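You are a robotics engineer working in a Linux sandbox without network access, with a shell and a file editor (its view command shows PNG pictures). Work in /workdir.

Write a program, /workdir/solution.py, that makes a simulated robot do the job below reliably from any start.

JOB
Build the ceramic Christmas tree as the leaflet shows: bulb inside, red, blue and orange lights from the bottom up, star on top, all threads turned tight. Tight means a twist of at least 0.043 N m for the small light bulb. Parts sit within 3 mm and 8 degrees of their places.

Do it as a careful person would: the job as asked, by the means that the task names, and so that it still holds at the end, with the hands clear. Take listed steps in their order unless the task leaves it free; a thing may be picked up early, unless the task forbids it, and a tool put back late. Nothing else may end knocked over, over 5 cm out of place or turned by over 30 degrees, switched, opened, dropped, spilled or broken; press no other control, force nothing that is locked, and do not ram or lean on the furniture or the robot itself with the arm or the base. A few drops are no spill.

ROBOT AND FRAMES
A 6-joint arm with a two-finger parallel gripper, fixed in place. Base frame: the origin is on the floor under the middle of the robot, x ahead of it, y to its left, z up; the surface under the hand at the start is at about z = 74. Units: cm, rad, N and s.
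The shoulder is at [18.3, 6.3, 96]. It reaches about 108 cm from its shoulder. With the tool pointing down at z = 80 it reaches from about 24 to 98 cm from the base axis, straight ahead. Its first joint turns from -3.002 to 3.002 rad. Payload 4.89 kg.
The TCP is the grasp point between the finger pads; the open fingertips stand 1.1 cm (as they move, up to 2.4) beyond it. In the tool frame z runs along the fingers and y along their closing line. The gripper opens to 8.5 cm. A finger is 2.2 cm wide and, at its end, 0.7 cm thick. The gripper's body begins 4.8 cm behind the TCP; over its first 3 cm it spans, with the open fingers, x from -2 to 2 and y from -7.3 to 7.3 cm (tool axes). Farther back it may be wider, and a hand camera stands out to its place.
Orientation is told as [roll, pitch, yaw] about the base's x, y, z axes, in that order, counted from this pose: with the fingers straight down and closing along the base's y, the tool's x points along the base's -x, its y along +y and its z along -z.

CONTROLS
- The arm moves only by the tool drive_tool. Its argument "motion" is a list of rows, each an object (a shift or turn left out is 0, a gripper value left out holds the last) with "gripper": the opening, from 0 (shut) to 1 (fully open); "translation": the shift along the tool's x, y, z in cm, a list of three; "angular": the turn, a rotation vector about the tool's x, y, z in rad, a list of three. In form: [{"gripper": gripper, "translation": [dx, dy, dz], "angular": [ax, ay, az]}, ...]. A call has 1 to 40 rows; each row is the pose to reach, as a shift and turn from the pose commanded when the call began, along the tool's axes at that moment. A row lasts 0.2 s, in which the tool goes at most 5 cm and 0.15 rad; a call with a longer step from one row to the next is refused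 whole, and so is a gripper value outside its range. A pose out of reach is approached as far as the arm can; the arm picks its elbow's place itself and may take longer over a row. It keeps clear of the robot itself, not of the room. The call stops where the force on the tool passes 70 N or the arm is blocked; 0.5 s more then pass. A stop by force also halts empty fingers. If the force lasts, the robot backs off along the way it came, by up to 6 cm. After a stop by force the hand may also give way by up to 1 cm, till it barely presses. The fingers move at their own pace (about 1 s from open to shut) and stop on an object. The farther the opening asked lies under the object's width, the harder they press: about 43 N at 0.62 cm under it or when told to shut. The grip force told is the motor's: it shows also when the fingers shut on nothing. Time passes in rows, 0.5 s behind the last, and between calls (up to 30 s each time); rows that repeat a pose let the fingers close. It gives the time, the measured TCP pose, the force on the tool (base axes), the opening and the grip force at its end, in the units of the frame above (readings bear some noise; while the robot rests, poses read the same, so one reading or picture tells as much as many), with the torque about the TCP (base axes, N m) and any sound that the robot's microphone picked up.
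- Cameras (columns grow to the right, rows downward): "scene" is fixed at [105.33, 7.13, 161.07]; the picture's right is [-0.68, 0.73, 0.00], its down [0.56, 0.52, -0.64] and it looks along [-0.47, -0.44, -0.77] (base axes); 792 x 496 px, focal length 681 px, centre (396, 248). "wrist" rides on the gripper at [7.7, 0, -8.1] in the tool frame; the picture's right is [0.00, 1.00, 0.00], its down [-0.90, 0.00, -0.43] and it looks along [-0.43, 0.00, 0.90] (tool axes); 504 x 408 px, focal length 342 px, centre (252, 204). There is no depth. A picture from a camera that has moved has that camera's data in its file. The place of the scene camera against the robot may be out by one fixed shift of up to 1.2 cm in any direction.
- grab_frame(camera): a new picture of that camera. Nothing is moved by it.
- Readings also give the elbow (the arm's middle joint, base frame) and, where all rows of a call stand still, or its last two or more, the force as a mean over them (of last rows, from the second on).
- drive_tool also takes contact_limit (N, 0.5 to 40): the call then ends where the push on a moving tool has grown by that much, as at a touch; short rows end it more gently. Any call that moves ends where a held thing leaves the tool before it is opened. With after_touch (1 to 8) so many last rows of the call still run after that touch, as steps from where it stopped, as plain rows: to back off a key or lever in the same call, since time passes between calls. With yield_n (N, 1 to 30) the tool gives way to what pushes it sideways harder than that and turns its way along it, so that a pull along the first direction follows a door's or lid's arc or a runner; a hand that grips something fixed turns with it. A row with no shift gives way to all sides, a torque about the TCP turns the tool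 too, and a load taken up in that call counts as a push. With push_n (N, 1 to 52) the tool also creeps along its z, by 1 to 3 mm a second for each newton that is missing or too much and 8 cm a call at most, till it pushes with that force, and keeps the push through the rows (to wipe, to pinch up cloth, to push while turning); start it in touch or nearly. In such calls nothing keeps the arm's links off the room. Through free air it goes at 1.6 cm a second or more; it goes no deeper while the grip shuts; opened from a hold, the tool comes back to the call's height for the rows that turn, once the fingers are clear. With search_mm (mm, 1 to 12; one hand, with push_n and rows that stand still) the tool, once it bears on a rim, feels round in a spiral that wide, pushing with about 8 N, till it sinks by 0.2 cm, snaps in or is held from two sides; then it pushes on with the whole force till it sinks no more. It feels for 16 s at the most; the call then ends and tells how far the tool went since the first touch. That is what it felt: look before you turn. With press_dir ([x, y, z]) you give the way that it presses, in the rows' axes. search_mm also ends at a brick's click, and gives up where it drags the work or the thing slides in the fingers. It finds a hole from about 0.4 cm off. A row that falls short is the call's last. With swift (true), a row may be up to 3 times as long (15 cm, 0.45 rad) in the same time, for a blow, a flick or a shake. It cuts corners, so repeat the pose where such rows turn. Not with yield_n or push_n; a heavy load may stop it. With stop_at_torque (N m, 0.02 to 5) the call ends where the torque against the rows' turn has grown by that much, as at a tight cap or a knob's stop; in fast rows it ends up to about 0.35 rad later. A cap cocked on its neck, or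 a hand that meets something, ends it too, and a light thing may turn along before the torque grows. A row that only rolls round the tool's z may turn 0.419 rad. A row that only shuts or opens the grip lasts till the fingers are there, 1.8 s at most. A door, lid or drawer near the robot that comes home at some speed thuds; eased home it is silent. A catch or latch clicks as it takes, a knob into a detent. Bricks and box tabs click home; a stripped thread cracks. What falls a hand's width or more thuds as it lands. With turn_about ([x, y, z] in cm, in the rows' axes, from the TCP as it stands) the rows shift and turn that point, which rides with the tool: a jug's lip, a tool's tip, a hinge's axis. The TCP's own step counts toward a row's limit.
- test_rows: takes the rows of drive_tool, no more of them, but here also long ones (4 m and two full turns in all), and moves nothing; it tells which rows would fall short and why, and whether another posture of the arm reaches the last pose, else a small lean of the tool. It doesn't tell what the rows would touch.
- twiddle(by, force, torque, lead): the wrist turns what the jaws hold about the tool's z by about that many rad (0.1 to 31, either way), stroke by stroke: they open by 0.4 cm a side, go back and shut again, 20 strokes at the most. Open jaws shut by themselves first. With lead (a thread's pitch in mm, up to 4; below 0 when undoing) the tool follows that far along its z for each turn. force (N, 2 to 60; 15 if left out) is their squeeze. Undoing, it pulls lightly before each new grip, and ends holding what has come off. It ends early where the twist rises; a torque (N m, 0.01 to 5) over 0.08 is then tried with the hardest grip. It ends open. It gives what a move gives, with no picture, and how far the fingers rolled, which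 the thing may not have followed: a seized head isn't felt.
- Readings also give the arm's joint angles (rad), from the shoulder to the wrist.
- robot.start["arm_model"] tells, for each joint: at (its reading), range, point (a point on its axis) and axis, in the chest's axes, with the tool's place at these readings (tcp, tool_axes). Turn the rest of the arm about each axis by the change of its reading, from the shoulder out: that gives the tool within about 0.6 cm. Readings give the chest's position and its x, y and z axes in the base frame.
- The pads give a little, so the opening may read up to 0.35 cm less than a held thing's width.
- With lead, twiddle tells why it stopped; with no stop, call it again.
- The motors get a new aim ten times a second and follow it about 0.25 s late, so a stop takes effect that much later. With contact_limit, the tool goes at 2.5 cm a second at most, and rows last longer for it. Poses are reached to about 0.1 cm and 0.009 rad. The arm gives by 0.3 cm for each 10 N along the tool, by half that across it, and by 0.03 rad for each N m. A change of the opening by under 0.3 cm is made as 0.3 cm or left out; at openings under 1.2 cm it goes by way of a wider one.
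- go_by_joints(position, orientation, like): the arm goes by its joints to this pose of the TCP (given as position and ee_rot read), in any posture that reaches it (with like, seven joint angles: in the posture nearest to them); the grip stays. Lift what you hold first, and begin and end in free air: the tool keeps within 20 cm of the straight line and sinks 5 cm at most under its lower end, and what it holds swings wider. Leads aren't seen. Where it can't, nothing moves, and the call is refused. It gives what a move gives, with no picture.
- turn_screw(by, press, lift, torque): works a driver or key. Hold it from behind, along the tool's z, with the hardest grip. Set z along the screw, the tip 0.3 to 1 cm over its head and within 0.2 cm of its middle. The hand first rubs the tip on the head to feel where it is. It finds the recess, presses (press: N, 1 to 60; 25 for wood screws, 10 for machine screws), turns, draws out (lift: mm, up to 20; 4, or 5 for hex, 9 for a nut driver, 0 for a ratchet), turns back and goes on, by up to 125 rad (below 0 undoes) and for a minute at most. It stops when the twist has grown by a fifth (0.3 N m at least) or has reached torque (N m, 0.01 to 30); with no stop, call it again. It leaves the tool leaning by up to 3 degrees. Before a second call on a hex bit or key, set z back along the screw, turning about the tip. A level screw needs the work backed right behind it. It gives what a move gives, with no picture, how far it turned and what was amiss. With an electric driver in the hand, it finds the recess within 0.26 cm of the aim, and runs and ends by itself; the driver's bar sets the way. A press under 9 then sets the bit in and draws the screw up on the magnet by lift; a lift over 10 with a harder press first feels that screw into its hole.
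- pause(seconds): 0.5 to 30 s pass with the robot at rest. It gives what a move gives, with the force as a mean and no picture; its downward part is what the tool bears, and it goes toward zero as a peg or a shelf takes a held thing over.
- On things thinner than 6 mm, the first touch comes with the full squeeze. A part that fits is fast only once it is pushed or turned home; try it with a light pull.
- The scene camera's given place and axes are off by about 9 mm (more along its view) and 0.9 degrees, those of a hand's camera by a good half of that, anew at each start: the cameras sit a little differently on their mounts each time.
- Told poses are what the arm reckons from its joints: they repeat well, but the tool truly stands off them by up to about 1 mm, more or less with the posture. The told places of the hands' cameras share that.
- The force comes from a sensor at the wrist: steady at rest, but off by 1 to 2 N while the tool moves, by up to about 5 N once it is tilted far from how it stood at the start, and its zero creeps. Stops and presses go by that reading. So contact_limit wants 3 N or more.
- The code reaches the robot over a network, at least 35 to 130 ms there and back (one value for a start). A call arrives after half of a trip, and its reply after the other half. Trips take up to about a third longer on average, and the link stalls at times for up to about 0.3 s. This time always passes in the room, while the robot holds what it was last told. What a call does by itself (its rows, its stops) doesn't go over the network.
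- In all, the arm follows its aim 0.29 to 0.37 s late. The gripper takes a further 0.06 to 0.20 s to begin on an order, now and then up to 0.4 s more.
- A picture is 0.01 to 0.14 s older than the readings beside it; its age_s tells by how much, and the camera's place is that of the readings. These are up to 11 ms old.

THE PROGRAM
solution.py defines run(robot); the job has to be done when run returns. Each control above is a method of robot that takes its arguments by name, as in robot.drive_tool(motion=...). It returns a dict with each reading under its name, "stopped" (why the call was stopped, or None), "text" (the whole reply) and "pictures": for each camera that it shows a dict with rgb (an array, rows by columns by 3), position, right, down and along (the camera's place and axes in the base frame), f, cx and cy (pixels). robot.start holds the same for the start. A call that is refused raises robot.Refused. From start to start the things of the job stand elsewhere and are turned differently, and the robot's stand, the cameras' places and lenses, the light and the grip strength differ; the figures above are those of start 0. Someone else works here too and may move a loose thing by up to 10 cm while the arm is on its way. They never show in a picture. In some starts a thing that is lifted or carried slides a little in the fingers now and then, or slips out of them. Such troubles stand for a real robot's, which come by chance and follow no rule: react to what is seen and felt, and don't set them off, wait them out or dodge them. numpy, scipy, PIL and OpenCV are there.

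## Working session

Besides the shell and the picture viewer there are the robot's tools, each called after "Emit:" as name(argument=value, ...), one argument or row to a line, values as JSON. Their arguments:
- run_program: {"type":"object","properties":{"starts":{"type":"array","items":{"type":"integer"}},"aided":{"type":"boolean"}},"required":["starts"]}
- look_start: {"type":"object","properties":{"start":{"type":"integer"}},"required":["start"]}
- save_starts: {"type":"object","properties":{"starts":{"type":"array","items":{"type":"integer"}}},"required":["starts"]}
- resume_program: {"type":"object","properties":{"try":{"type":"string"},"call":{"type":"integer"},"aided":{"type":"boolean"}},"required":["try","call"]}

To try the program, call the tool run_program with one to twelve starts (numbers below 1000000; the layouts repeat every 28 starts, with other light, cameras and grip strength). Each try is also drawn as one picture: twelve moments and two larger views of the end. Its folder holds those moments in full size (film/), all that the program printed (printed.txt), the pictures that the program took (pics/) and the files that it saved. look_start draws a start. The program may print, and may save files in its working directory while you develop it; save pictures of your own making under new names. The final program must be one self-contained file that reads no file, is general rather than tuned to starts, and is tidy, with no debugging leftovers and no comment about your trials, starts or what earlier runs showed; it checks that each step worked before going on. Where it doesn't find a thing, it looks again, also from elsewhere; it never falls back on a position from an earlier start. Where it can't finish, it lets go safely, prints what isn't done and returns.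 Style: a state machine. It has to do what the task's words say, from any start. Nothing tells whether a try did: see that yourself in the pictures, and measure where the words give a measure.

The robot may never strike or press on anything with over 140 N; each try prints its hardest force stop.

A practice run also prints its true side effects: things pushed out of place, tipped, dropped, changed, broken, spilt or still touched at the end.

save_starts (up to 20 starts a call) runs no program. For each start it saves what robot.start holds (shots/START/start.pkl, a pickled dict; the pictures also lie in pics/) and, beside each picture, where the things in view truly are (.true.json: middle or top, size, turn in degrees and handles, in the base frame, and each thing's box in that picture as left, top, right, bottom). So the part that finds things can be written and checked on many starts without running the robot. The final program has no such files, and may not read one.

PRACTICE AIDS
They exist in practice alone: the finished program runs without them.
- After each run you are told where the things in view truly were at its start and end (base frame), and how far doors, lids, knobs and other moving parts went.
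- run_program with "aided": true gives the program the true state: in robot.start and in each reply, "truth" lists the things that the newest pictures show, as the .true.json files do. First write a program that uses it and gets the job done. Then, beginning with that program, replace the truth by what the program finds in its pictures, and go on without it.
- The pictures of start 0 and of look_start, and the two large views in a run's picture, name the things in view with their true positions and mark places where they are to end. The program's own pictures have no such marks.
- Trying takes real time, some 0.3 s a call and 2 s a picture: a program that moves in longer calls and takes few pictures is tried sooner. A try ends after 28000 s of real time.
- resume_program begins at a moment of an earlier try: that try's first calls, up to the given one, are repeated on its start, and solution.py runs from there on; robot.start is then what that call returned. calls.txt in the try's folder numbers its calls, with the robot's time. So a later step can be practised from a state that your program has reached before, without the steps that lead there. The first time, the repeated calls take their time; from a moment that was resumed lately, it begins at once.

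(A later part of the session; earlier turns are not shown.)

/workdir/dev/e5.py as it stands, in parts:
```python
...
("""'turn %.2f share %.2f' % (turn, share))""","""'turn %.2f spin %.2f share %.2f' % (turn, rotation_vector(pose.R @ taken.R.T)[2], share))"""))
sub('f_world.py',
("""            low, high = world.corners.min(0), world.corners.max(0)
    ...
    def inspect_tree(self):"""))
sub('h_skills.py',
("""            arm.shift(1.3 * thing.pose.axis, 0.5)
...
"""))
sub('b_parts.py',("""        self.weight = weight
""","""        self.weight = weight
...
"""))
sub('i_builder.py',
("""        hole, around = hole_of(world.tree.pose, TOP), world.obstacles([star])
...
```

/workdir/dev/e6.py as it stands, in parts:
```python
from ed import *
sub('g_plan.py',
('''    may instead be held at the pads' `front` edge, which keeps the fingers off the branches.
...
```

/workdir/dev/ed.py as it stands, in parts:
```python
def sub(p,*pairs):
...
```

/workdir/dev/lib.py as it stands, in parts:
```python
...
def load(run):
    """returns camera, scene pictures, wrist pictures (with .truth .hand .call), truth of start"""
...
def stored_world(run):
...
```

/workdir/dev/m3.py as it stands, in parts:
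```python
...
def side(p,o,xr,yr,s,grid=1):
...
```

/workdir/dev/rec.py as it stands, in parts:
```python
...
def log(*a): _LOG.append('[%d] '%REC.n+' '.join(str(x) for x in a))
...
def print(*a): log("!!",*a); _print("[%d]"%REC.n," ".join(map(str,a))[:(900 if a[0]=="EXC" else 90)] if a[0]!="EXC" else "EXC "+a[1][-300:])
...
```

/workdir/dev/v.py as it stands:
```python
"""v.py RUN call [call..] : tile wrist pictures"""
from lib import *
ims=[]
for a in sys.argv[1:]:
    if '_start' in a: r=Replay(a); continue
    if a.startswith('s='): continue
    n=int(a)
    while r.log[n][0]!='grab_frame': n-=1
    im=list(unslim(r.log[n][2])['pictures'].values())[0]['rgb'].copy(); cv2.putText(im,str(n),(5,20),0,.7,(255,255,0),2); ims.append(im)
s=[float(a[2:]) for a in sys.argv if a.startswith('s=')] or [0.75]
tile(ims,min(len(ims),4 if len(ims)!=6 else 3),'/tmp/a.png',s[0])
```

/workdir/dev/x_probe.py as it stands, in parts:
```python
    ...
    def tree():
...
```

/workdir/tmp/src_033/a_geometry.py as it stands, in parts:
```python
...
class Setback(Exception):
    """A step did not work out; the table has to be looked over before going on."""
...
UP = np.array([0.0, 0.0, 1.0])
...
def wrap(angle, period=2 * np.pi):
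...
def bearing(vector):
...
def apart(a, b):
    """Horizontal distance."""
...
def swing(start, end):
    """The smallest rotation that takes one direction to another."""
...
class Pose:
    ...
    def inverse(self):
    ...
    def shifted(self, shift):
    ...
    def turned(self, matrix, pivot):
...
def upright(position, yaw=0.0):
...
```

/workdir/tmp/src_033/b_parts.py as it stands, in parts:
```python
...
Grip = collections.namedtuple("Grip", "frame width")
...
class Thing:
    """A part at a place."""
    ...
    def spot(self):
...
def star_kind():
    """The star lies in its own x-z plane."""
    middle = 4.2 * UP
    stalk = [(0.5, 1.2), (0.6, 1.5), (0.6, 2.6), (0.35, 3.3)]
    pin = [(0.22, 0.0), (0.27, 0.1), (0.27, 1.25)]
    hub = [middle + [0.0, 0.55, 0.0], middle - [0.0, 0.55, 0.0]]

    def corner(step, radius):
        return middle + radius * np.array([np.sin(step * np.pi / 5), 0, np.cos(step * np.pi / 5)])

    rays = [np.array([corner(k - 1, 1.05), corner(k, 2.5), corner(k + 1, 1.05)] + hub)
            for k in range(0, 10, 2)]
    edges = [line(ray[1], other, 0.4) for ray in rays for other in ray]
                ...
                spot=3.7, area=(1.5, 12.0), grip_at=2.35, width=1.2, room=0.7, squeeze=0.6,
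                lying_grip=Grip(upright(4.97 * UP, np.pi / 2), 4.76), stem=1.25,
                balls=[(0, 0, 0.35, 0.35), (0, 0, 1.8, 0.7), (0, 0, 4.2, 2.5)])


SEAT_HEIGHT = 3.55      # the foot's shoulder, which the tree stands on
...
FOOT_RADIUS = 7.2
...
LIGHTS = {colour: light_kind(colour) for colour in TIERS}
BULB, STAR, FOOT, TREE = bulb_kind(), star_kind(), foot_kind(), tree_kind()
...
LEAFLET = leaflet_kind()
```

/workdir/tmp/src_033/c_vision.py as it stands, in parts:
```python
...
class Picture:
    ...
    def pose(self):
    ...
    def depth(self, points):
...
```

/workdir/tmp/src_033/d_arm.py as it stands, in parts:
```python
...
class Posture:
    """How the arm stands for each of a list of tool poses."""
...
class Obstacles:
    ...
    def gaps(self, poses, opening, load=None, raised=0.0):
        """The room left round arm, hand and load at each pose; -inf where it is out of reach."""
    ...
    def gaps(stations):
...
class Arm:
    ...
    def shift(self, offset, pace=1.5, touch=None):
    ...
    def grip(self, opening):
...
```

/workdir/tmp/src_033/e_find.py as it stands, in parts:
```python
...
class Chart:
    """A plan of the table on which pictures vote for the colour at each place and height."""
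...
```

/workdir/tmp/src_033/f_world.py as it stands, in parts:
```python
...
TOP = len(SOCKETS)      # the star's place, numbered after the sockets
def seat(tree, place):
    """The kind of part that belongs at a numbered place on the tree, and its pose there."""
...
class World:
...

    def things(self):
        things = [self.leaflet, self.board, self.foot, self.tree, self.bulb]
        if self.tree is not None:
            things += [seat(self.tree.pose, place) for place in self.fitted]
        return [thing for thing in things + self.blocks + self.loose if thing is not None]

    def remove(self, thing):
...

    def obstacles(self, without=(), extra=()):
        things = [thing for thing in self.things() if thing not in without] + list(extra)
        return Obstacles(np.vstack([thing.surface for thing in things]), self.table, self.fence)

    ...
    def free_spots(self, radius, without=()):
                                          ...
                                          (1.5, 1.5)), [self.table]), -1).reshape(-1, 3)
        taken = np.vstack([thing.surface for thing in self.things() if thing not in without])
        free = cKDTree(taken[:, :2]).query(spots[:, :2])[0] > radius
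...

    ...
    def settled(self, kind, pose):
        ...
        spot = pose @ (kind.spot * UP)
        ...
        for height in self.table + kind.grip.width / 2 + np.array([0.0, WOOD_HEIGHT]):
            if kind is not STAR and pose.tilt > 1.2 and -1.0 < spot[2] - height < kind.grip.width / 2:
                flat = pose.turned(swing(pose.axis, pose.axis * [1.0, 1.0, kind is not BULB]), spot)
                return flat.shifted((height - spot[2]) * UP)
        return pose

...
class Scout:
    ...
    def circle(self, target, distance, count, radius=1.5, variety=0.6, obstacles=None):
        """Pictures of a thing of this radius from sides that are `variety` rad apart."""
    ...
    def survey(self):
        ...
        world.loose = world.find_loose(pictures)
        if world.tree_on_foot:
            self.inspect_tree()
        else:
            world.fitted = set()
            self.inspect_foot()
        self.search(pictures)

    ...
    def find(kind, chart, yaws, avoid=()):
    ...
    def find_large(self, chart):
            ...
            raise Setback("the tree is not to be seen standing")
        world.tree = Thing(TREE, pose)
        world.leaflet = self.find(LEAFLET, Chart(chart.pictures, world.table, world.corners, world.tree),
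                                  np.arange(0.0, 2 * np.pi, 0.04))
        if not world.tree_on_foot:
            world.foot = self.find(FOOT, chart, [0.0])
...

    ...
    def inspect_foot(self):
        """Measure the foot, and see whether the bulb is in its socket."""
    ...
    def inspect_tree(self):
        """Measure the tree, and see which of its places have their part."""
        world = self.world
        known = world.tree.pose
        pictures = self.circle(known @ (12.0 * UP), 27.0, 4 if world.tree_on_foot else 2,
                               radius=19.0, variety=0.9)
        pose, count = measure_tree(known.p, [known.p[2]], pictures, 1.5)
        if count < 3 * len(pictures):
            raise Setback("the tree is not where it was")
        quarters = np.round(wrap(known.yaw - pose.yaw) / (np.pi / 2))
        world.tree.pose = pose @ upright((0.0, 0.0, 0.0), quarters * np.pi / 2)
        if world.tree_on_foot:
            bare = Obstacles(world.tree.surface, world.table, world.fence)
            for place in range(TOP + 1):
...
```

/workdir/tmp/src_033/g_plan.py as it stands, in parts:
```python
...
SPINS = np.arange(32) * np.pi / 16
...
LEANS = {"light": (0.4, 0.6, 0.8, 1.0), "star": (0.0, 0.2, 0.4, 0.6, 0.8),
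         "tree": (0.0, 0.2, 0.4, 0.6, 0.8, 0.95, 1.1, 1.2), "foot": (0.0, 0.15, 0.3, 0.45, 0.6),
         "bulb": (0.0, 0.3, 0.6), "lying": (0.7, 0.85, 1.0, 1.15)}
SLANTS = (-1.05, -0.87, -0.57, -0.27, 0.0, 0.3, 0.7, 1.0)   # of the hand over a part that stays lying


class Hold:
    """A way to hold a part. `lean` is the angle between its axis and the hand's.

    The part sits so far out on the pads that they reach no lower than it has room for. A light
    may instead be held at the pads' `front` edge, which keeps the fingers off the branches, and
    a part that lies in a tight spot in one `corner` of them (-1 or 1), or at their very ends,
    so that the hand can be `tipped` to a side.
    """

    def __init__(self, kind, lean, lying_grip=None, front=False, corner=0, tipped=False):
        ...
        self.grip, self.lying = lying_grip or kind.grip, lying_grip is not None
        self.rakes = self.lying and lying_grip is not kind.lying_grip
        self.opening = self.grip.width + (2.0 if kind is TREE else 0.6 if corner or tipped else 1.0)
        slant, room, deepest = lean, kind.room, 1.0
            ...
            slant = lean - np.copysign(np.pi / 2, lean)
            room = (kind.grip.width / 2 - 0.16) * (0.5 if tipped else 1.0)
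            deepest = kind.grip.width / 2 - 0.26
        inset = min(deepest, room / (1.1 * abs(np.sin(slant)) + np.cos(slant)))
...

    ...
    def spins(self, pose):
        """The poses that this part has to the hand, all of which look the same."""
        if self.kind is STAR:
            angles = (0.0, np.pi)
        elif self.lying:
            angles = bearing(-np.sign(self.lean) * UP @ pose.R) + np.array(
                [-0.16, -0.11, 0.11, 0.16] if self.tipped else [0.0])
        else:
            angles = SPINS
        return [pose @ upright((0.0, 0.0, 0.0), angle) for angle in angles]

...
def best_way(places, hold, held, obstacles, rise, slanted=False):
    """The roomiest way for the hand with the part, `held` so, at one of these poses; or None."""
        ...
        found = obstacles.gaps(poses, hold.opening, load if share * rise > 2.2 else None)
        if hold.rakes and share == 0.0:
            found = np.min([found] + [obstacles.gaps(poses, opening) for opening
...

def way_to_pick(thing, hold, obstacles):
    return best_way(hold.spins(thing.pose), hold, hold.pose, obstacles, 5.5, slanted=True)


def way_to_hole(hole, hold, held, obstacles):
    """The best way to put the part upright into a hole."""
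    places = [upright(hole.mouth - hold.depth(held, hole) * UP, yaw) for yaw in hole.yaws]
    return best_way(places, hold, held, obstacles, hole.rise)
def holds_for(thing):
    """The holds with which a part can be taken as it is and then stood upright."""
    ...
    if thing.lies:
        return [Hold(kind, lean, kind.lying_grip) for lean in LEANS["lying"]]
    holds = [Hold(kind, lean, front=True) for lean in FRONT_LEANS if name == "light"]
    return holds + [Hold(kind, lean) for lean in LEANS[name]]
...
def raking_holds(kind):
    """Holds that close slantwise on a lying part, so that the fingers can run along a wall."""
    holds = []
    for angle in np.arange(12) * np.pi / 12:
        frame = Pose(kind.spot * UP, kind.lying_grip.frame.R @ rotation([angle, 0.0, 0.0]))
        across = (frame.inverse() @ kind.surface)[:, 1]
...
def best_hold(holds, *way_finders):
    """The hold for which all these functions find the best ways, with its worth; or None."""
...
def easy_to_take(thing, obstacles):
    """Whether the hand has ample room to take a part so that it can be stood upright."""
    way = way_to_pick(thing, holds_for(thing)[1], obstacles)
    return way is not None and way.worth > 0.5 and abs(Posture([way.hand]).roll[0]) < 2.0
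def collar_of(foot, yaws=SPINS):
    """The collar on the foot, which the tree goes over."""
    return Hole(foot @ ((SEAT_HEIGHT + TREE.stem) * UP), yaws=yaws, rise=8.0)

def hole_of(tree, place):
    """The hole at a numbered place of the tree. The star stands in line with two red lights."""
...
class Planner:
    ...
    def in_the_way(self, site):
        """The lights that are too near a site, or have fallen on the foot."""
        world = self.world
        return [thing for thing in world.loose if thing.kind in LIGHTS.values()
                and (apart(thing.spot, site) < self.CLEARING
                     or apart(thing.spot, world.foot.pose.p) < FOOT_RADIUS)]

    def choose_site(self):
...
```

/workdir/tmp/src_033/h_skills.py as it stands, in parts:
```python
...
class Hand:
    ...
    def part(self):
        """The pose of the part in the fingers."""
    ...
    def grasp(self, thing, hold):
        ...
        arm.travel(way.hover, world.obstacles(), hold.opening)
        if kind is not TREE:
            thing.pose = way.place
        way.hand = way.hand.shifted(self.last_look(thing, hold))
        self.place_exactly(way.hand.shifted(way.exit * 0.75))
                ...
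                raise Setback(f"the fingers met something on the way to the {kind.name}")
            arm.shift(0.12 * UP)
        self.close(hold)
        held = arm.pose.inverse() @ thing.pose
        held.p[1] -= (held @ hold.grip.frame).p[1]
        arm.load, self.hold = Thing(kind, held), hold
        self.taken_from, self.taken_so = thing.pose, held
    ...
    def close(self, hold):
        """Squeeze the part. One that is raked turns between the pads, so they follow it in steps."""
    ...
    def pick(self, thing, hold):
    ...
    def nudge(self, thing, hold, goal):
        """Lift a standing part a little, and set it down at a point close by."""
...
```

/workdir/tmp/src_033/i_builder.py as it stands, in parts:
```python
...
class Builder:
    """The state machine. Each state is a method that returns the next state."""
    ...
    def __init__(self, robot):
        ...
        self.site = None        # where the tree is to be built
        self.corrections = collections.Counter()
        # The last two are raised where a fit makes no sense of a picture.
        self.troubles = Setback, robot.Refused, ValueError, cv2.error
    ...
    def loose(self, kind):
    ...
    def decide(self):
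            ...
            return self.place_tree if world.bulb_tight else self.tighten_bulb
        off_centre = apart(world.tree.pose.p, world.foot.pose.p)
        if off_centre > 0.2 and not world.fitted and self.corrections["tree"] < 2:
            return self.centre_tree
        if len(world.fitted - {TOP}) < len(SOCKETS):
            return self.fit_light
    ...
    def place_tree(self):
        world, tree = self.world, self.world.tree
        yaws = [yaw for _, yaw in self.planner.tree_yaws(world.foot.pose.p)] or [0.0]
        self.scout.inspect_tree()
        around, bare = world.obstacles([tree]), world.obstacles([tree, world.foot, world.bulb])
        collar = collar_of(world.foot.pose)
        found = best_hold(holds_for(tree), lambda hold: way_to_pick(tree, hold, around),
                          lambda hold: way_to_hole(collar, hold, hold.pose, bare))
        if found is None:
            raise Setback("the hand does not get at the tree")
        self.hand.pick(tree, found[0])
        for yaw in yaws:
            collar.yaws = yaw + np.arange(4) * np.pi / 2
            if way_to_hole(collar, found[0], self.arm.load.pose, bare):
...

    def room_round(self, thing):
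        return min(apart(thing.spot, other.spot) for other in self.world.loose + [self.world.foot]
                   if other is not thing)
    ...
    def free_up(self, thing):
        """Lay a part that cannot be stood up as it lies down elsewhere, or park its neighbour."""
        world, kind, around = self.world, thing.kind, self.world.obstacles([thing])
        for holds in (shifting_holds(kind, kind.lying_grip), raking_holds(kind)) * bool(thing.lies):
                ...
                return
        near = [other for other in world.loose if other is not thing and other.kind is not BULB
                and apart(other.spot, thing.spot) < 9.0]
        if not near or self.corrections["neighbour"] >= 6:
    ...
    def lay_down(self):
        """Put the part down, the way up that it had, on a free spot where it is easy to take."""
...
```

```bash
cd /workdir/dev; cat > e1.py <<'EOF'
from ed import *
sub('g_plan.py',
('''    The part sits so far out on the pads that they reach no lower than it has room for. A light
    may instead be held at the pads' `front` edge, which keeps the fingers off the branches, and
    a part that lies in a tight spot in one `corner` of them (-1 or 1), or at their very ends,
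    so that the hand can be `tipped` to a side.
''','''    The part sits so far out on the pads that they reach no lower than it has room for. A light
    may instead be held at the pads' `front` edge, which keeps the fingers off the branches. A
    part that lies in a tight spot may be held in one `corner` of the pads (-1 or 1), or at their
    very ends, so that the hand can be `tipped` to a side. With a `lying_grip` other than its
    own it is raked: the pads meet it slantwise and turn it as they close.
'''),
('''            room = (kind.grip.width / 2 - 0.16) * (0.5 if tipped else 1.0)
''','''            room = (kind.grip.width / 2 - (0.05 if kind is STAR else 0.16)) / (1 + tipped)
'''),
('''        """The poses that this part has to the hand, all of which look the same."""
        if self.kind is STAR:
            angles = (0.0, np.pi)
        elif self.lying:
            angles = bearing(-np.sign(self.lean) * UP @ pose.R) + np.array(
                [-0.16, -0.11, 0.11, 0.16] if self.tipped else [0.0])
        else:
            angles = SPINS
''','''        """The part's pose, turned about its axis in each way in which the hand can have it."""
        angles = (0.0, np.pi) if self.kind is STAR else SPINS
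        if self.lying:
            flat = bearing(-np.sign(self.lean) * UP @ pose.R) - self.kind.lying_grip.frame.yaw
            angles = flat + np.array([-0.16, -0.11, 0.11, 0.16] if self.tipped else [0.0])
'''),
('''def way_to_pick(thing, hold, obstacles):
    return best_way(hold.spins(thing.pose), hold, hold.pose, obstacles, 5.5, slanted=True)
''','''def way_to_pick(thing, hold, obstacles):
    """The best way to take a part. The tree has to come straight up off its foot."""
    places = hold.spins(thing.pose)
    if thing.kind is TREE and thing.pose.p[2] > obstacles.floor + SEAT_HEIGHT / 2:
        return best_way(places, hold, hold.pose, obstacles, OVER_BULB)
    return best_way(places, hold, hold.pose, obstacles, 5.5, slanted=True)
'''),
('yaws=yaws, rise=8.0)','yaws=yaws, rise=OVER_BULB)'),
('''SLANTS = (-1.05, -0.87, -0.57, -0.27, 0.0, 0.3, 0.7, 1.0)   # of the hand over a part that stays lying
''','''SLANTS = (-1.05, -0.87, -0.57, -0.27, 0.0, 0.3, 0.7, 1.0)   # of the hand, to shift a lying part
OVER_BULB = 8.0     # how far above its seat the tree is clear of the bulb
'''),
('''    holds = []
    for angle in np.arange(12) * np.pi / 12:
''','''    holds = []
    for angle in np.arange(0 if kind is STAR else 12) * np.pi / 12:
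'''),
('''        """The lights that are too near a site, or have fallen on the foot."""
        world = self.world
        return [thing for thing in world.loose if thing.kind in LIGHTS.values()
                and (apart(thing.spot, site) < self.CLEARING
                     or apart(thing.spot, world.foot.pose.p) < FOOT_RADIUS)]
''','''        """The lights (and a fallen star) that are too near a site, or lie on the foot."""
        world = self.world
        return [thing for thing in world.loose
                if (thing.kind in LIGHTS.values() or thing.kind is STAR and thing.lies)
                and (apart(thing.spot, site) < self.CLEARING
                     or apart(thing.spot, world.foot.pose.p) < FOOT_RADIUS)]
'''),
)
sub('h_skills.py',
('''        if kind is not TREE:
            thing.pose = way.place
''','''        if kind not in (TREE, STAR):
            thing.pose = way.place
'''))
sub('f_world.py',
('''            if kind is not STAR and pose.tilt > 1.2 and -1.0 < spot[2] - height < kind.grip.width / 2:
                flat = pose.turned(swing(pose.axis, pose.axis * [1.0, 1.0, kind is not BULB]), spot)
                return flat.shifted((height - spot[2]) * UP)
''','''            if pose.tilt > 1.2 and -1.0 < spot[2] - height < kind.grip.width / 2:
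                axis = pose.axis * [1.0, 1.0, kind in LIGHTS.values()]
                return pose.turned(swing(pose.axis, axis), spot).shifted((height - spot[2]) * UP)
'''),
('''    def obstacles(self, without=(), extra=()):
''','''    def move_tree(self, pose):
        """Take a new measure of the tree, turned by the quarter that keeps its places' numbers."""
        if self.tree is None:
            self.tree = Thing(TREE, pose)
        quarters = np.round(wrap(self.tree.pose.yaw - pose.yaw) / (np.pi / 2))
        self.tree.pose = pose @ upright((0.0, 0.0, 0.0), quarters * np.pi / 2)

    def obstacles(self, without=(), extra=()):
'''),
('''        if world.tree_on_foot:
            self.inspect_tree()
        else:
            world.fitted = set()
            self.inspect_foot()
''','''        if world.tree_on_foot or world.fitted:
            self.inspect_tree()
        if not world.tree_on_foot:
            self.inspect_foot()
'''),
('''        world.tree = Thing(TREE, pose)
        world.leaflet = self.find(LEAFLET, Chart(chart.pictures, world.table, world.corners, world.tree),
                                  np.arange(0.0, 2 * np.pi, 0.04))
''','''        world.move_tree(pose)
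        treeless = Chart(chart.pictures, world.table, world.corners, world.tree)
        world.leaflet = self.find(LEAFLET, treeless, np.arange(0.0, 2 * np.pi, 0.04))
'''),
('''        known = world.tree.pose
        pictures = self.circle(known @ (12.0 * UP), 27.0, 4 if world.tree_on_foot else 2,
                               radius=19.0, variety=0.9)
''','''        known, in_work = world.tree.pose, world.tree_on_foot or world.fitted
        pictures = self.circle(known @ (12.0 * UP), 27.0, 4 if in_work else 2,
                               radius=19.0, variety=0.9)
'''),
('''        quarters = np.round(wrap(known.yaw - pose.yaw) / (np.pi / 2))
        world.tree.pose = pose @ upright((0.0, 0.0, 0.0), quarters * np.pi / 2)
        if world.tree_on_foot:
''','''        world.move_tree(pose)
        if in_work:
'''),
)
sub('i_builder.py',
('''        self.corrections = collections.Counter()
''','''        self.centred = False    # whether the tree has been seen to sit right on its foot
        self.corrections = collections.Counter()
'''),
('''        off_centre = apart(world.tree.pose.p, world.foot.pose.p)
        if off_centre > 0.2 and not world.fitted and self.corrections["tree"] < 2:
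            return self.centre_tree
''','''        if not self.centred:
            return self.centre_tree
'''),
('''        self.hand.pick(tree, found[0])
        for yaw in yaws:
''','''        self.centred, self.corrections["tree"] = False, 0
        self.hand.pick(tree, found[0])
        for yaw in yaws:
'''),
('''        world, tree = self.world, self.world.tree
        self.corrections["tree"] += 1
        found = best_hold(holds_for(tree), lambda hold: way_to_pick(tree, hold, world.around(tree)))
        if found is not None:
            world.tree = self.hand.nudge(tree, found[0], world.foot.pose @ (SEAT_HEIGHT * UP))
            self.scout.inspect_tree()
''','''        world, tree = self.world, self.world.tree
        self.centred = apart(tree.pose.p, world.foot.pose.p) < 0.2 or self.corrections["tree"] >= 2
        if not self.centred:
            self.corrections["tree"] += 1
            world.tree = self.hand.nudge(tree, self.hold_on(tree),
                                         world.foot.pose @ (SEAT_HEIGHT * UP))
            self.scout.inspect_tree()
'''),
('''    def room_round(self, thing):
''','''    def hold_on(self, thing):
        around = self.world.around(thing)
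        found = best_hold(holds_for(thing), lambda hold: way_to_pick(thing, hold, around))
        if found is None:
            raise Setback(f"the hand does not get at the {thing.kind.name}")
        return found[0]

    def room_round(self, thing):
'''),
('''        """Lay a part that cannot be stood up as it lies down elsewhere, or park its neighbour."""
''','''        """Shift a part that cannot be stood up from where it is, or what keeps the hand off it."""
'''),
('''        near = [other for other in world.loose if other is not thing and other.kind is not BULB
''','''        if (world.tree_on_foot and thing in self.planner.in_the_way(world.tree.pose.p)
                and thing.spot[2] < world.tree.pose.p[2] and self.corrections["under tree"] < 2):
            self.corrections["under tree"] += 1
            self.hand.pick(world.tree, self.hold_on(world.tree))
            self.lay_down()
            self.scout.inspect_foot()
            return
        near = [other for other in world.loose if other is not thing and other.kind is not BULB
'''),
)
EOF
python e1.py; cat > x_resume.py <<'EOF'
# practice only: rebuilds the program's state from a recorded try, then goes on live
RESUME=('RUN',0)
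class Hybrid:
    def __init__(s,robot):
        import pickle
        s.r=robot; s.Refused=robot.Refused; s.log=pickle.load(open(f'/workdir/runs/{RESUME[0]}/log.pkl','rb')); s.n=0; s.start=s.un(s.log[0][2])
    def un(s,rep):
        rep=dict(rep)
        if rep.get('pictures'): rep['pictures']={k:{**v,'rgb':cv2.imdecode(v['rgb'],1)} for k,v in rep['pictures'].items()}
        return rep
    def __getattr__(s,name):
        def call(**kw):
            if s.n>=RESUME[1]: return getattr(s.r,name)(**kw)
            m=s.log[s.n+1][1].get('motion',[{}])
            if name=='drive_tool' and 'gripper' in m[-1] and 'translation' in m[-1]:
                s.n+=2; rep=s.un(s.log[s.n][2]); rep['stopped']='PRACTICE DROP'; return rep
            s.n+=1
            if s.log[s.n][0]!=name: raise RuntimeError('diverged at %d'%s.n)
            return s.un(s.log[s.n][2])
        return call
def run(robot):
    Builder(Hybrid(robot)).run()
EOF
cat > mkres.sh <<'EOF'
sed "s/RESUME=('RUN',0)/RESUME=('$1',$2)/" /workdir/dev/x_resume.py > /tmp/x_res.py; cd /workdir; python dev/build.py /tmp/x_res.py dev/rec.py
EOF
chmod +x mkres.sh; python r10.py | head -12; (python savew.py 033_start114 764 & python savew.py 033_start132 735; wait) 2>&1 | tail -30
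```

```text
[ 46.35 -30.99  74.52] [[-0.35 -0.1   0.93]
 [ 0.92  0.17  0.36]
 [-0.2   0.98  0.03]] -0.02420993245327452
0.70 ['0.35 ax [-0.69 -0.27 -0.67] tip 0.17 spare 8.6'] True True
0.85 ['0.37 ax [-0.59 -0.23 -0.77] tip 0.17 spare 10.8'] True True
1.00 ['0.39 ax [-0.48 -0.19 -0.86] tip 0.19 spare 13.4'] True True
1.15 ['0.41 ax [-0.36 -0.14 -0.92] tip 0.22 spare 16.5'] True True
-0.52 ['-3.00 ax [-0.79 -0.31 -0.52] tip 0.18 spare 5.6'] False True
-0.70 ['-0.60 ax [-0.69 -0.27 -0.67] tip 0.17 spare 7.9'] False True
-1.00 ['0.39 ax [-0.48 -0.19 -0.86] tip 0.19 spare 11.0'] True True
-1.30 ['0.43 ax [-0.22 -0.09 -0.97] tip 0.26 spare 13.6'] True False
-1.57 ['0.42 ax [ 0.03  0.01 -1.  ] tip 0.30 spare 15.3'] True False
insert_bulb: the arm stopped: PRACTICE DROP
fit_light: the arm stopped: PRACTICE DROP
fit_light: the arm stopped: PRACTICE DROP
fit_light: the arm stopped: PRACTICE DROP
fit_star: the arm stopped: PRACTICE DROP
764 [('star', array([ 49.79, -29.65,  74.59]), np.float64(1.57))] 73.99188819068064
insert_bulb: the arm stopped: PRACTICE DROP
fit_light: the arm stopped: PRACTICE DROP
fit_light: the red light is not where it was
fit_light: the arm stopped: PRACTICE DROP
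fit_light: the blue light is not where it was
fit_light: the arm stopped: PRACTICE DROP
fit_light: the hand does not get at the tree
735 [('blue light', array([ 58.8 , -45.51,  74.6 ]), np.float64(1.58)), ('orange light', array([ 29.43, -58.25,  76.96]), np.float64(0.0)), ('orange light', array([ 28.64, -78.81,  76.11]), np.float64(0.0)), ('orange light', array([ 62.15, -74.5 ,  76.11]), np.float64(0.0)), ('orange light', array([ 45.36, -43.  ,  76.11]), np.float64(0.0)), ('star', array([ 42.25, -67.92,  78.41]), np.float64(0.0))] 73.96332203659784
```

```bash
cd /workdir/dev; cat > e2.py <<'EOF'
from ed import *
sub('f_world.py',
('''    def things(self):
        things = [self.leaflet, self.board, self.foot, self.tree, self.bulb]
        if self.tree is not None:
            things += [seat(self.tree.pose, place) for place in self.fitted]
        return [thing for thing in things + self.blocks + self.loose if thing is not None]
''','''    def things(self, without=()):
        """All that is on the table but these; the parts on the tree go with it."""
        things = [self.leaflet, self.board, self.foot, self.tree, self.bulb]
        things = [thing for thing in things + self.blocks + self.loose
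                  if thing is not None and thing not in without]
        if self.tree in things:
            things += [seat(self.tree.pose, place) for place in self.fitted]
        return things
'''),
('''        things = [thing for thing in self.things() if thing not in without] + list(extra)
''','''        things = self.things(without) + list(extra)
'''),
('''[thing.surface for thing in self.things() if thing not in without])''','''[thing.surface for thing in self.things(without)])'''))
EOF
python e2.py; python savew.py 033_start132 735 2>&1 | tail -2 | cut -c1-200;  ./mkres.sh 033_start114 764
```

```text
fit_light: the arm stopped: PRACTICE DROP
735 [('blue light', array([ 58.8 , -45.51,  74.6 ]), np.float64(1.58)), ('orange light', array([ 29.43, -58.25,  76.96]), np.float64(0.0)), ('orange light', array([ 28.64, -78.81,  76.11]), np.float64
2621 lines
```

Emit:
resume_program(
  try="033_start114",
  call=764,
  aided=true,
)

```text
start 114: the program ran to its end; ended at 2296 s after 292 calls; force stops 0; side effects: none; picture: runs/034_start114/film.png
truly, at the start (base frame, cm): ceramic tree foot middle [67.4, -51.9, 76.8], turned 24.0 degrees; ceramic tree middle [94.4, -48.7, 83.9], turned 167.0 degrees; red peg light middle [55.8, -36.0, 75.9], turned -8.0 degrees; red peg light middle [63.6, -34.9, 75.9], turned 44.0 degrees; red peg light middle [47.0, -51.0, 76.7], turned -146.0 degrees; red peg light middle [36.3, -29.9, 75.9], turned -142.0 degrees; blue peg light middle [29.4, -57.0, 75.9], turned -166.0 degrees; blue peg light middle [56.8, -65.1, 75.9], turned -16.0 degrees; blue peg light middle [80.6, -47.5, 75.9], turned 61.0 degrees; blue peg light middle [28.1, -45.9, 75.9], turned 169.0 degrees; orange peg light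 middle [44.9, -60.5, 75.9], turned 113.0 degrees; orange peg light middle [25.3, -40.0, 75.9], turned -27.0 degrees; orange peg light middle [30.0, -27.3, 75.9], turned 107.0 degrees; orange peg light middle [61.9, -27.2, 75.9], turned -148.0 degrees; tree star middle [51.2, -60.1, 78.1], turned -176.0 degrees; small light bulb middle [47.4, -29.4, 75.1], turned 145.0 degrees
truly, at the end (base frame, cm): ceramic tree foot middle [63.3, -49.4, 76.8], turned 16.0 degrees; ceramic tree middle [63.1, -49.4, 87.5], turned 150.0 degrees; red peg light middle [67.3, -42.2, 81.9], turned -82.0 degrees; red peg light middle [55.9, -45.2, 81.9], turned 59.0 degrees; red peg light middle [70.3, -53.5, 81.9], turned 44.0 degrees; red peg light middle [59.0, -56.6, 81.9], turned 3.0 degrees; blue peg light middle [64.0, -43.1, 86.9], turned -94.0 degrees; blue peg light middle [69.3, -50.2, 86.9], turned -146.0 degrees; blue peg light middle [56.9, -48.6, 86.9], turned -175.0 degrees; blue peg light middle [62.3, -55.7, 86.9], turned 49.0 degrees; orange peg light middle [58.9, -50.5, 91.5], turned -177.0 degrees; orange peg light middle [62.0, -45.1, 91.5], turned 30.0 degrees; orange peg light middle [64.3, -53.7, 91.5], turned -144.0 degrees; orange peg light middle [67.3, -48.3, 91.5], turned 81.0 degrees; tree star middle [48.3, -29.5, 74.6], turned 136.0 degrees; peg light holder middle [41.5, -43.5, 75.0], turned 180.0 degrees
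[0] insert_bulb: the arm stopped: PRACTICE DROP
[0] fit_light: the arm stopped: PRACTICE DROP
[0] fit_light: the arm stopped: PRACTICE DROP
[0] fit_light: the arm stopped: PRACTICE DROP
[0] fit_star: the arm stopped: PRACTICE DROP
[6] fit_star: the fingers did not close on the star
[65] fit_star: the fingers did not close on the star
[120] fit_star: the fingers did not close on the star
[175] fit_star: the star is not where it was
[230] fit_star: the fingers did not close on the star
[291] fit_star: the fingers did not close on the star
[292] Not done: star (place 13).
cpu 154 calls 292
```

```bash
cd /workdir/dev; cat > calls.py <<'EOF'
"""calls.py RUN lo hi [name] : brief of recorded calls"""
import pickle,numpy as np,sys
L=pickle.load(open(f'../runs/{sys.argv[1]}/log.pkl','rb')); name=sys.argv[4] if len(sys.argv)>4 else '#'
for i in range(int(sys.argv[2]),min(int(sys.argv[3])+1,len(L))):
    n,kw,r=L[i]; g=kw.get('motion',[{}])[0].get('gripper')
    if n=='grab_frame': print(i,'pic',[(t['centre'],t['yaw'],t.get('tilt'),t.get('foot_top_z')) for t in r.get('truth') or [] if name in t['name'] and 'holder' not in t['name']])
    else: print(i,n[:5],len(kw.get('motion',[])),kw.get('contact_limit',''),'' if g is None else 'g%.2f'%(g*8.5),r.get('position'),r.get('opening'),r.get('grip_force'),r.get('contact_force'),(r.get('stopped') or '')[:40])
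EOF
python calls.py 034_start114 1 9 star;  python calls.py 034_start114 61 68 star; python calls.py 034_start114 116 123 star; python v.py 034_start114 3 62 117 175 s=1
```

```text
1 drive 2  g5.76 [51.12, -32.56, 82.33] 5.8 0.1 [-1.9, 1.0, 0.3] 
2 drive 18   [51.58, -28.94, 81.85] 5.8 0.2 [0.2, -0.3, 0.8] 
3 pic [([49.5, -29.8, 74.6], 112.0, 90, [73.5, 75.7])]
4 drive 4   [51.47, -28.89, 80.52] 5.8 0.1 [-0.1, -0.9, 0.7] 
5 drive 12 5.0  [51.53, -28.95, 76.37] 5.8 0.2 [0.4, -0.8, 1.4] 
6 drive 2  g4.16 [51.54, -28.95, 76.39] 4.21 0.0 [0.7, -1.4, 1.9] 
7 drive 15   [51.47, -28.93, 109.0] 4.21 0.0 [-1.1, 0.7, -0.7] 
8 pic [([49.2, -29.8, 74.6], 119.0, 90, [73.5, 75.7])]
9 drive 14   [46.69, -62.12, 113.79] 4.21 0.0 [-1.8, 0.8, -0.8] 
61 pic [([49.2, -29.8, 74.6], 119.0, 90, [73.5, 75.7])]
62 drive 4   [51.23, -28.71, 80.51] 5.8 0.0 [-0.4, -0.1, 0.8] 
63 drive 3   [51.14, -28.73, 80.52] 5.8 0.1 [0.3, -0.6, 0.9] 
64 drive 12 5.0  [51.2, -28.64, 76.4] 5.8 0.1 [0.0, -0.8, 1.5] 
65 drive 2  g4.16 [51.2, -28.64, 76.41] 4.21 0.0 [0.2, -0.5, 1.7] 
66 drive 16   [51.11, -28.63, 108.96] 4.21 0.0 [-0.7, -0.2, -0.5] 
67 pic [([49.0, -29.6, 74.6], 123.0, 90, [73.5, 75.7])]
68 drive 11   [42.21, -45.35, 114.16] 4.21 0.1 [-0.9, 0.4, -0.8] 
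116 pic [([49.0, -29.6, 74.6], 123.0, 90, [73.5, 75.7])]
117 drive 4   [50.86, -28.48, 80.57] 5.8 0.0 [0.6, -0.6, 1.4] 
118 drive 3   [50.93, -28.42, 80.45] 5.8 0.0 [0.3, -1.1, 1.6] 
119 drive 11 5.0  [50.89, -28.37, 76.42] 5.8 0.1 [0.9, 0.0, 2.2] 
120 drive 2  g4.16 [50.89, -28.37, 76.42] 4.21 0.1 [0.8, 0.0, 2.4] 
121 drive 16   [50.85, -28.36, 109.0] 4.21 0.0 [-0.3, 0.3, -0.6] 
122 pic [([48.8, -29.5, 74.6], 126.0, 90, [73.5, 75.7])]
123 drive 15   [63.16, -54.84, 114.07] 4.21 0.1 [-0.3, 0.7, 0.6] 
```

```bash
cd /workdir/dev; cat > e3.py <<'EOF'
from ed import *
sub('b_parts.py',('Grip(upright(4.97 * UP, np.pi / 2), 4.76)','Grip(upright(2.55 * UP, np.pi / 2), 2.94)'),
('''    """The star lies in its own x-z plane."""''','''    """The star is flat in its own x-z plane. When it lies, it is held by its two lowest points."""'''))
sub('g_plan.py',
('''        self.rakes = self.lying and lying_grip is not kind.lying_grip
''','''        self.rakes = self.lying and (lying_grip is not kind.lying_grip or kind is STAR)
'''),
('''very ends, so that the hand can be `tipped` to a side. With a `lying_grip` other than its
    own it is raked: the pads meet it slantwise and turn it as they close.
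''','''very ends, so that the hand can be `tipped` to a side. A lying part is raked if the pads meet
    it slantwise or at its points, so that it turns as they close.
'''),
('''        return [Hold(kind, lean, kind.lying_grip) for lean in LEANS["lying"]]
''','''        leans = [np.pi / 2] if kind is STAR else LEANS["lying"]
        return [Hold(kind, lean, kind.lying_grip) for lean in leans]
'''),
('holds_for(thing)[1], obstacles)','max(holds_for(thing), key=lean_worth), obstacles)'))
EOF
python e3.py; python r10.py | head -5;  ./mkres.sh 033_start114 764
```

```text
[ 46.35 -30.99  74.52] [[-0.35 -0.1   0.93]
 [ 0.92  0.17  0.36]
 [-0.2   0.98  0.03]] -0.02420993245327452
1.57 ['0.31 ax [ 0.03  0.01 -1.  ] tip 0.30 spare 18.3'] True False
-0.52 ['-2.92 ax [-0.79 -0.31 -0.52] tip 0.14 spare 6.0'] False True
2622 lines
```

Emit:
resume_program(
  try="033_start114",
  call=764,
  aided=true,
)

```text
start 114: the program ran to its end; ended at 2418 s after 349 calls; force stops 0; side effects: none; picture: runs/035_start114/film.png
truly, at the start (base frame, cm): ceramic tree foot middle [67.4, -51.9, 76.8], turned 24.0 degrees; ceramic tree middle [94.4, -48.7, 83.9], turned 167.0 degrees; red peg light middle [55.8, -36.0, 75.9], turned -8.0 degrees; red peg light middle [63.6, -34.9, 75.9], turned 44.0 degrees; red peg light middle [47.0, -51.0, 76.7], turned -146.0 degrees; red peg light middle [36.3, -29.9, 75.9], turned -142.0 degrees; blue peg light middle [29.4, -57.0, 75.9], turned -166.0 degrees; blue peg light middle [56.8, -65.1, 75.9], turned -16.0 degrees; blue peg light middle [80.6, -47.5, 75.9], turned 61.0 degrees; blue peg light middle [28.1, -45.9, 75.9], turned 169.0 degrees; orange peg light middle [44.9, -60.5, 75.9], turned 113.0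 degrees; orange peg light middle [25.3, -40.0, 75.9], turned -27.0 degrees; orange peg light middle [30.0, -27.3, 75.9], turned 107.0 degrees; orange peg light middle [61.9, -27.2, 75.9], turned -148.0 degrees; tree star middle [51.2, -60.1, 78.1], turned -176.0 degrees; small light bulb middle [47.4, -29.4, 75.1], turned 145.0 degrees
truly, at the end (base frame, cm): ceramic tree foot middle [63.3, -49.4, 76.8], turned 16.0 degrees; ceramic tree middle [63.1, -49.4, 87.5], turned 150.0 degrees; red peg light middle [67.3, -42.2, 81.9], turned -82.0 degrees; red peg light middle [55.9, -45.2, 81.9], turned 59.0 degrees; red peg light middle [70.3, -53.5, 81.9], turned 44.0 degrees; red peg light middle [59.0, -56.6, 81.9], turned 3.0 degrees; blue peg light middle [64.0, -43.1, 86.9], turned -94.0 degrees; blue peg light middle [69.3, -50.2, 86.9], turned -146.0 degrees; blue peg light middle [56.9, -48.6, 86.9], turned -175.0 degrees; blue peg light middle [62.3, -55.7, 86.9], turned 49.0 degrees; orange peg light middle [58.9, -50.5, 91.5], turned -177.0 degrees; orange peg light middle [62.0, -45.1, 91.5], turned 30.0 degrees; orange peg light middle [64.3, -53.7, 91.5], turned -144.0 degrees; orange peg light middle [67.3, -48.3, 91.5], turned 81.0 degrees; tree star middle [51.5, -29.8, 74.6], turned 102.0 degrees; peg light holder middle [41.5, -43.5, 75.0], turned 180.0 degrees
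[0] insert_bulb: the arm stopped: PRACTICE DROP
[0] fit_light: the arm stopped: PRACTICE DROP
[0] fit_light: the arm stopped: PRACTICE DROP
[0] fit_light: the arm stopped: PRACTICE DROP
[0] fit_star: the arm stopped: PRACTICE DROP
[10] fit_star: the arm stopped: stopped in row 2: the held thing left the tool; the commanded p
[10] put_away: the hand does not get at the board
[78] fit_star: the arm stopped: stopped in row 4: the held thing left the tool; the commanded p
[135] fit_star: the arm stopped: stopped in row 4: the held thing left the tool; the commanded p
[206] fit_star: the star is not where it was
[265] fit_star: the arm stopped: stopped in row 4: the held thing left the tool; the commanded p
[265] put_away: the hand does not get at the board
[348] fit_star: the star is not where it was
[349] Not done: star (place 13).
cpu 172 calls 349
```

```bash
cd /workdir/dev; python calls.py 035_start114 1 20 star;  python calls.py 035_start114 68 80 star; cat ../runs/035_start114/log.txt | grep -v "^\[0\]" | head -20 | cut -c1-200; cat > r13.py <<'EOF'
from lib import *
w=stored_world('033_start114_764'); star=w.loose[0]
ar=w.obstacles([star]); hole=hole_of(w.tree.pose,TOP); hold=holds_for(star)[0]
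print(hold.contact,hold.depth(hold.pose,hole))
for yaw in hole.yaws:
    hand=upright(hole.mouth-1.25*UP,yaw)@hold.pose.inverse(); P=Posture([hand])
    print(hand.axis,hand.R[:,0],ar.gaps([hand],hold.opening),P.spare,P.roll)
EOF
python r13.py
```

```text
1 drive 2  g3.54 [51.12, -32.55, 82.32] 3.53 0.1 [-1.9, 1.3, 0.2] 
2 drive 15   [49.44, -29.77, 82.12] 3.53 0.0 [-0.3, 0.0, 0.1] 
3 pic [([49.5, -29.8, 74.6], 112.0, 90, [73.5, 75.7])]
4 drive 4   [49.53, -29.72, 80.77] 3.53 0.0 [-1.4, 0.9, -0.3] 
5 drive 3   [49.43, -29.79, 80.76] 3.53 0.0 [-0.8, 0.0, -0.4] 
6 drive 3   [49.43, -29.79, 80.76] 3.53 0.0 [-1.0, 0.0, -0.3] 
7 drive 3   [49.52, -29.74, 80.77] 3.53 0.0 [-0.5, 0.8, 0.2] 
8 drive 12 5.0  [49.44, -29.68, 76.65] 3.53 0.1 [-0.7, 0.4, 0.6] 
9 drive 2  g2.34 [49.38, -29.81, 77.03] 2.3 26.0 [-4.5, -1.8, 9.2] 
10 drive 8   [49.47, -29.69, 77.98] 2.38 0.0 [-0.5, 0.7, -0.6] stopped in row 2: the held thing left th
11 drive 13   [55.48, -34.08, 81.99] 2.38 0.0 [-0.8, 0.6, 0.9] 
12 drive 12 4.0  [55.48, -34.12, 77.95] 2.38 0.1 [-1.3, 0.4, 0.2] 
13 drive 12 4.0  [55.46, -34.15, 76.42] 2.38 0.0 [-0.3, 0.1, 0.1] 
14 drive 2  g3.54 [55.46, -34.15, 76.42] 3.56 0.0 [-0.4, 0.2, 0.4] 
15 drive 8   [55.45, -34.1, 81.49] 3.56 0.1 [-1.2, 0.6, -0.5] 
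16 drive 9   [55.35, -34.12, 108.95] 3.56 0.0 [-1.4, 0.3, 0.0] 
17 pic [([49.5, -29.3, 74.6], 112.0, 90, [73.5, 75.7])]
18 drive 13   [46.4, -62.05, 113.69] 3.56 0.1 [-1.4, 1.1, -0.1] 
19 drive 2  g8.50 [46.41, -62.04, 113.7] 8.53 0.1 [-1.4, 0.9, -0.4] 
20 pic [([49.5, -29.3, 74.6], 112.0, 90, [73.5, 75.7])]
68 pic [([49.5, -29.3, 74.6], 112.0, 90, [73.5, 75.7])]
69 drive 2  g3.54 [50.16, -30.36, 82.71] 3.56 0.1 [-0.5, 0.5, 0.3] 
70 drive 16   [49.55, -29.28, 82.17] 3.56 0.0 [-1.5, -0.4, -0.4] 
71 pic [([49.5, -29.3, 74.6], 112.0, 90, [73.5, 75.7])]
72 drive 4   [49.58, -29.31, 80.74] 3.56 0.1 [-0.9, 1.0, 1.1] 
73 drive 3   [49.48, -29.34, 80.72] 3.56 0.0 [-1.3, 0.8, 0.6] 
74 drive 3   [49.53, -29.25, 80.82] 3.56 0.0 [-1.5, 0.1, 0.3] 
75 drive 12 5.0  [49.51, -29.25, 76.61] 3.56 0.0 [-0.9, 0.0, 0.2] 
76 drive 2  g2.34 [49.49, -29.31, 76.9] 2.38 8.2 [-2.6, 1.3, 2.6] stopped in row 2: the held thing left th
77 drive 2  g1.94 [49.49, -29.36, 77.0] 2.2 16.3 [-3.2, -0.2, 5.9] 
78 drive 8   [49.54, -29.21, 80.06] 1.91 0.0 [-0.8, 0.5, -0.2] stopped in row 4: the held thing left th
79 drive 2  g2.40 [49.54, -29.22, 80.07] 2.45 0.1 [-0.7, 0.4, -0.2] 
80 drive 10   [49.55, -28.93, 109.0] 2.45 0.1 [-0.9, 0.3, 0.0] 
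[10] !! fit_star: the arm stopped: stopped in row 2: the held thing left the tool; the commanded pose is now the measured one
[10] STATE recover
[10] !! put_away: the hand does not get at the board
[13] set_down star [-0.02 -0.   -0.59] tilt 1.58 F [-0.43  0.04  0.35]
[15] STATE survey
[56] STATE decide
[56] STATE fit_star
[78] !! fit_star: the arm stopped: stopped in row 4: the held thing left the tool; the commanded pose is now the measured one
[78] STATE recover
[79] STATE survey
[113] STATE decide
[113] STATE fit_star
[135] !! fit_star: the arm stopped: stopped in row 4: the held thing left the tool; the commanded pose is now the measured one
[135] STATE recover
[136] STATE survey
[169] STATE decide
[169] STATE fit_star
[191] set_down star [ 0.06  0.06 -0.54] tilt 1.58 F [-0.96  0.26  0.3 ]
[193] STATE decide
[193] STATE fit_star
[0.   0.   2.06] 1.2499999999999998
[-0.86  0.51 -0.  ] [ 0. -0. -1.] [-inf] [-20.25] [3.14]
[-0.51 -0.86 -0.  ] [ 0.  0. -1.] [-inf] [-3.6] [0.]
[ 0.86 -0.51 -0.  ] [-0.  0. -1.] [0.72] [10.76] [-0.]
[ 0.51  0.86 -0.  ] [-0. -0. -1.] [-inf] [-3.07] [-3.14]
```

```bash
cd /workdir/dev; cat >> r13.py <<'EOF'
hand=upright(hole.mouth-1.25*UP,hole.yaws[2])@hold.pose.inverse()
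for s in (0,.15,.3,.5,.75,1):
    h=hand.shifted(s*3.4*UP); print(s,ar.gaps([h],hold.opening),ar.gaps([h],hold.opening,Thing(STAR,hold.pose)),Posture([h]).spare)
print(way_to_hole(hole,hold,hold.pose,ar))
EOF
python r13.py
```

```text
[0.   0.   2.06] 1.2499999999999998
[-0.86  0.51 -0.  ] [ 0. -0. -1.] [-inf] [-20.25] [3.14]
[-0.51 -0.86 -0.  ] [ 0.  0. -1.] [-inf] [-3.6] [0.]
[ 0.86 -0.51 -0.  ] [-0.  0. -1.] [0.72] [10.76] [-0.]
[ 0.51  0.86 -0.  ] [-0. -0. -1.] [-inf] [-3.07] [-3.14]
0 [0.72] [0.11] [10.76]
0.15 [1.03] [0.37] [10.76]
0.3 [1.43] [0.26] [10.76]
0.5 [2.03] [0.65] [10.76]
0.75 [2.82] [1.41] [10.76]
1 [3.] [2.22] [10.76]
None
```

```bash
cd /workdir/dev; cat > e4.py <<'EOF'
from ed import *
sub('g_plan.py',
('''            room = (kind.grip.width / 2 - (0.05 if kind is STAR else 0.16)) / (1 + tipped)
''','''            room = (kind.grip.width / 2 - 0.16) * (0.5 if tipped else 1.0)
'''),
('if hold.rakes and share == 0.0:','if hold.rakes and slanted and share == 0.0:'))
sub('h_skills.py',
('''            arm.shift(0.12 * UP)
        self.close(hold)
''','''            arm.shift(0.12 * UP)
        elif kind is STAR and hold.lying:   # it lies askew, with its points on the ground
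            arm.shift(-0.7 * UP, 0.1, touch=3.5)
        self.close(hold)
'''))
EOF
python e4.py; python r13.py | tail -1; sed -i 's/^def run(robot):\n    Builder(Hybrid/&/' x_resume.py; python - <<'EOF'
s=open('x_resume.py').read()
s=s.replace("    Builder(Hybrid(robot)).run()","    b=Builder(Hybrid(robot)); b.MOST_SETBACKS_IN_A_ROW=4; b.run()")
open('x_resume.py','w').write(s)
EOF
./mkres.sh 033_start114 764
```

```text
<lib.Way object at 0x7fbba2023b10>
2624 lines
```

Emit:
resume_program(
  try="033_start114",
  call=764,
  aided=true,
)

```text
start 114: the program ran to its end; ended at 2056 s after 156 calls; force stops 0; side effects: none; picture: runs/036_start114/film.png
truly, at the start (base frame, cm): ceramic tree foot middle [67.4, -51.9, 76.8], turned 24.0 degrees; ceramic tree middle [94.4, -48.7, 83.9], turned 167.0 degrees; red peg light middle [55.8, -36.0, 75.9], turned -8.0 degrees; red peg light middle [63.6, -34.9, 75.9], turned 44.0 degrees; red peg light middle [47.0, -51.0, 76.7], turned -146.0 degrees; red peg light middle [36.3, -29.9, 75.9], turned -142.0 degrees; blue peg light middle [29.4, -57.0, 75.9], turned -166.0 degrees; blue peg light middle [56.8, -65.1, 75.9], turned -16.0 degrees; blue peg light middle [80.6, -47.5, 75.9], turned 61.0 degrees; blue peg light middle [28.1, -45.9, 75.9], turned 169.0 degrees; orange peg light middle [44.9, -60.5, 75.9], turned 113.0 degrees; orange peg light middle [25.3, -40.0, 75.9], turned -27.0 degrees; orange peg light middle [30.0, -27.3, 75.9], turned 107.0 degrees; orange peg light middle [61.9, -27.2, 75.9], turned -148.0 degrees; tree star middle [51.2, -60.1, 78.1], turned -176.0 degrees; small light bulb middle [47.4, -29.4, 75.1], turned 145.0 degrees
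truly, at the end (base frame, cm): ceramic tree foot middle [63.3, -49.4, 76.8], turned 16.0 degrees; ceramic tree middle [63.1, -49.4, 87.5], turned 150.0 degrees; red peg light middle [67.3, -42.2, 81.9], turned -82.0 degrees; red peg light middle [56.0, -45.2, 81.9], turned 55.0 degrees; red peg light middle [70.3, -53.5, 81.9], turned 44.0 degrees; red peg light middle [58.9, -56.6, 81.9], turned 3.0 degrees; blue peg light middle [64.0, -43.1, 86.9], turned -94.0 degrees; blue peg light middle [69.3, -50.2, 86.9], turned -146.0 degrees; blue peg light middle [56.9, -48.6, 86.9], turned -175.0 degrees; blue peg light middle [62.3, -55.7, 86.9], turned 49.0 degrees; orange peg light middle [58.9, -50.5, 91.5], turned -177.0 degrees; orange peg light middle [62.0, -45.2, 91.5], turned 29.0 degrees; orange peg light middle [64.3, -53.7, 91.5], turned -144.0 degrees; orange peg light middle [67.3, -48.2, 91.5], turned 81.0 degrees; tree star middle [58.3, -38.6, 74.6], turned -69.0 degrees; peg light holder middle [41.5, -43.5, 75.0], turned 180.0 degrees
[0] insert_bulb: the arm stopped: PRACTICE DROP
[0] fit_light: the arm stopped: PRACTICE DROP
[0] fit_light: the arm stopped: PRACTICE DROP
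[0] fit_light: the arm stopped: PRACTICE DROP
[0] fit_star: the arm stopped: PRACTICE DROP
[32] check: a part is missing from the tree
[105] check: a part is missing from the tree
[155] fit_star: the hand does not get at the star
[156] Not done: star (place 13).
cpu 124 calls 156
```

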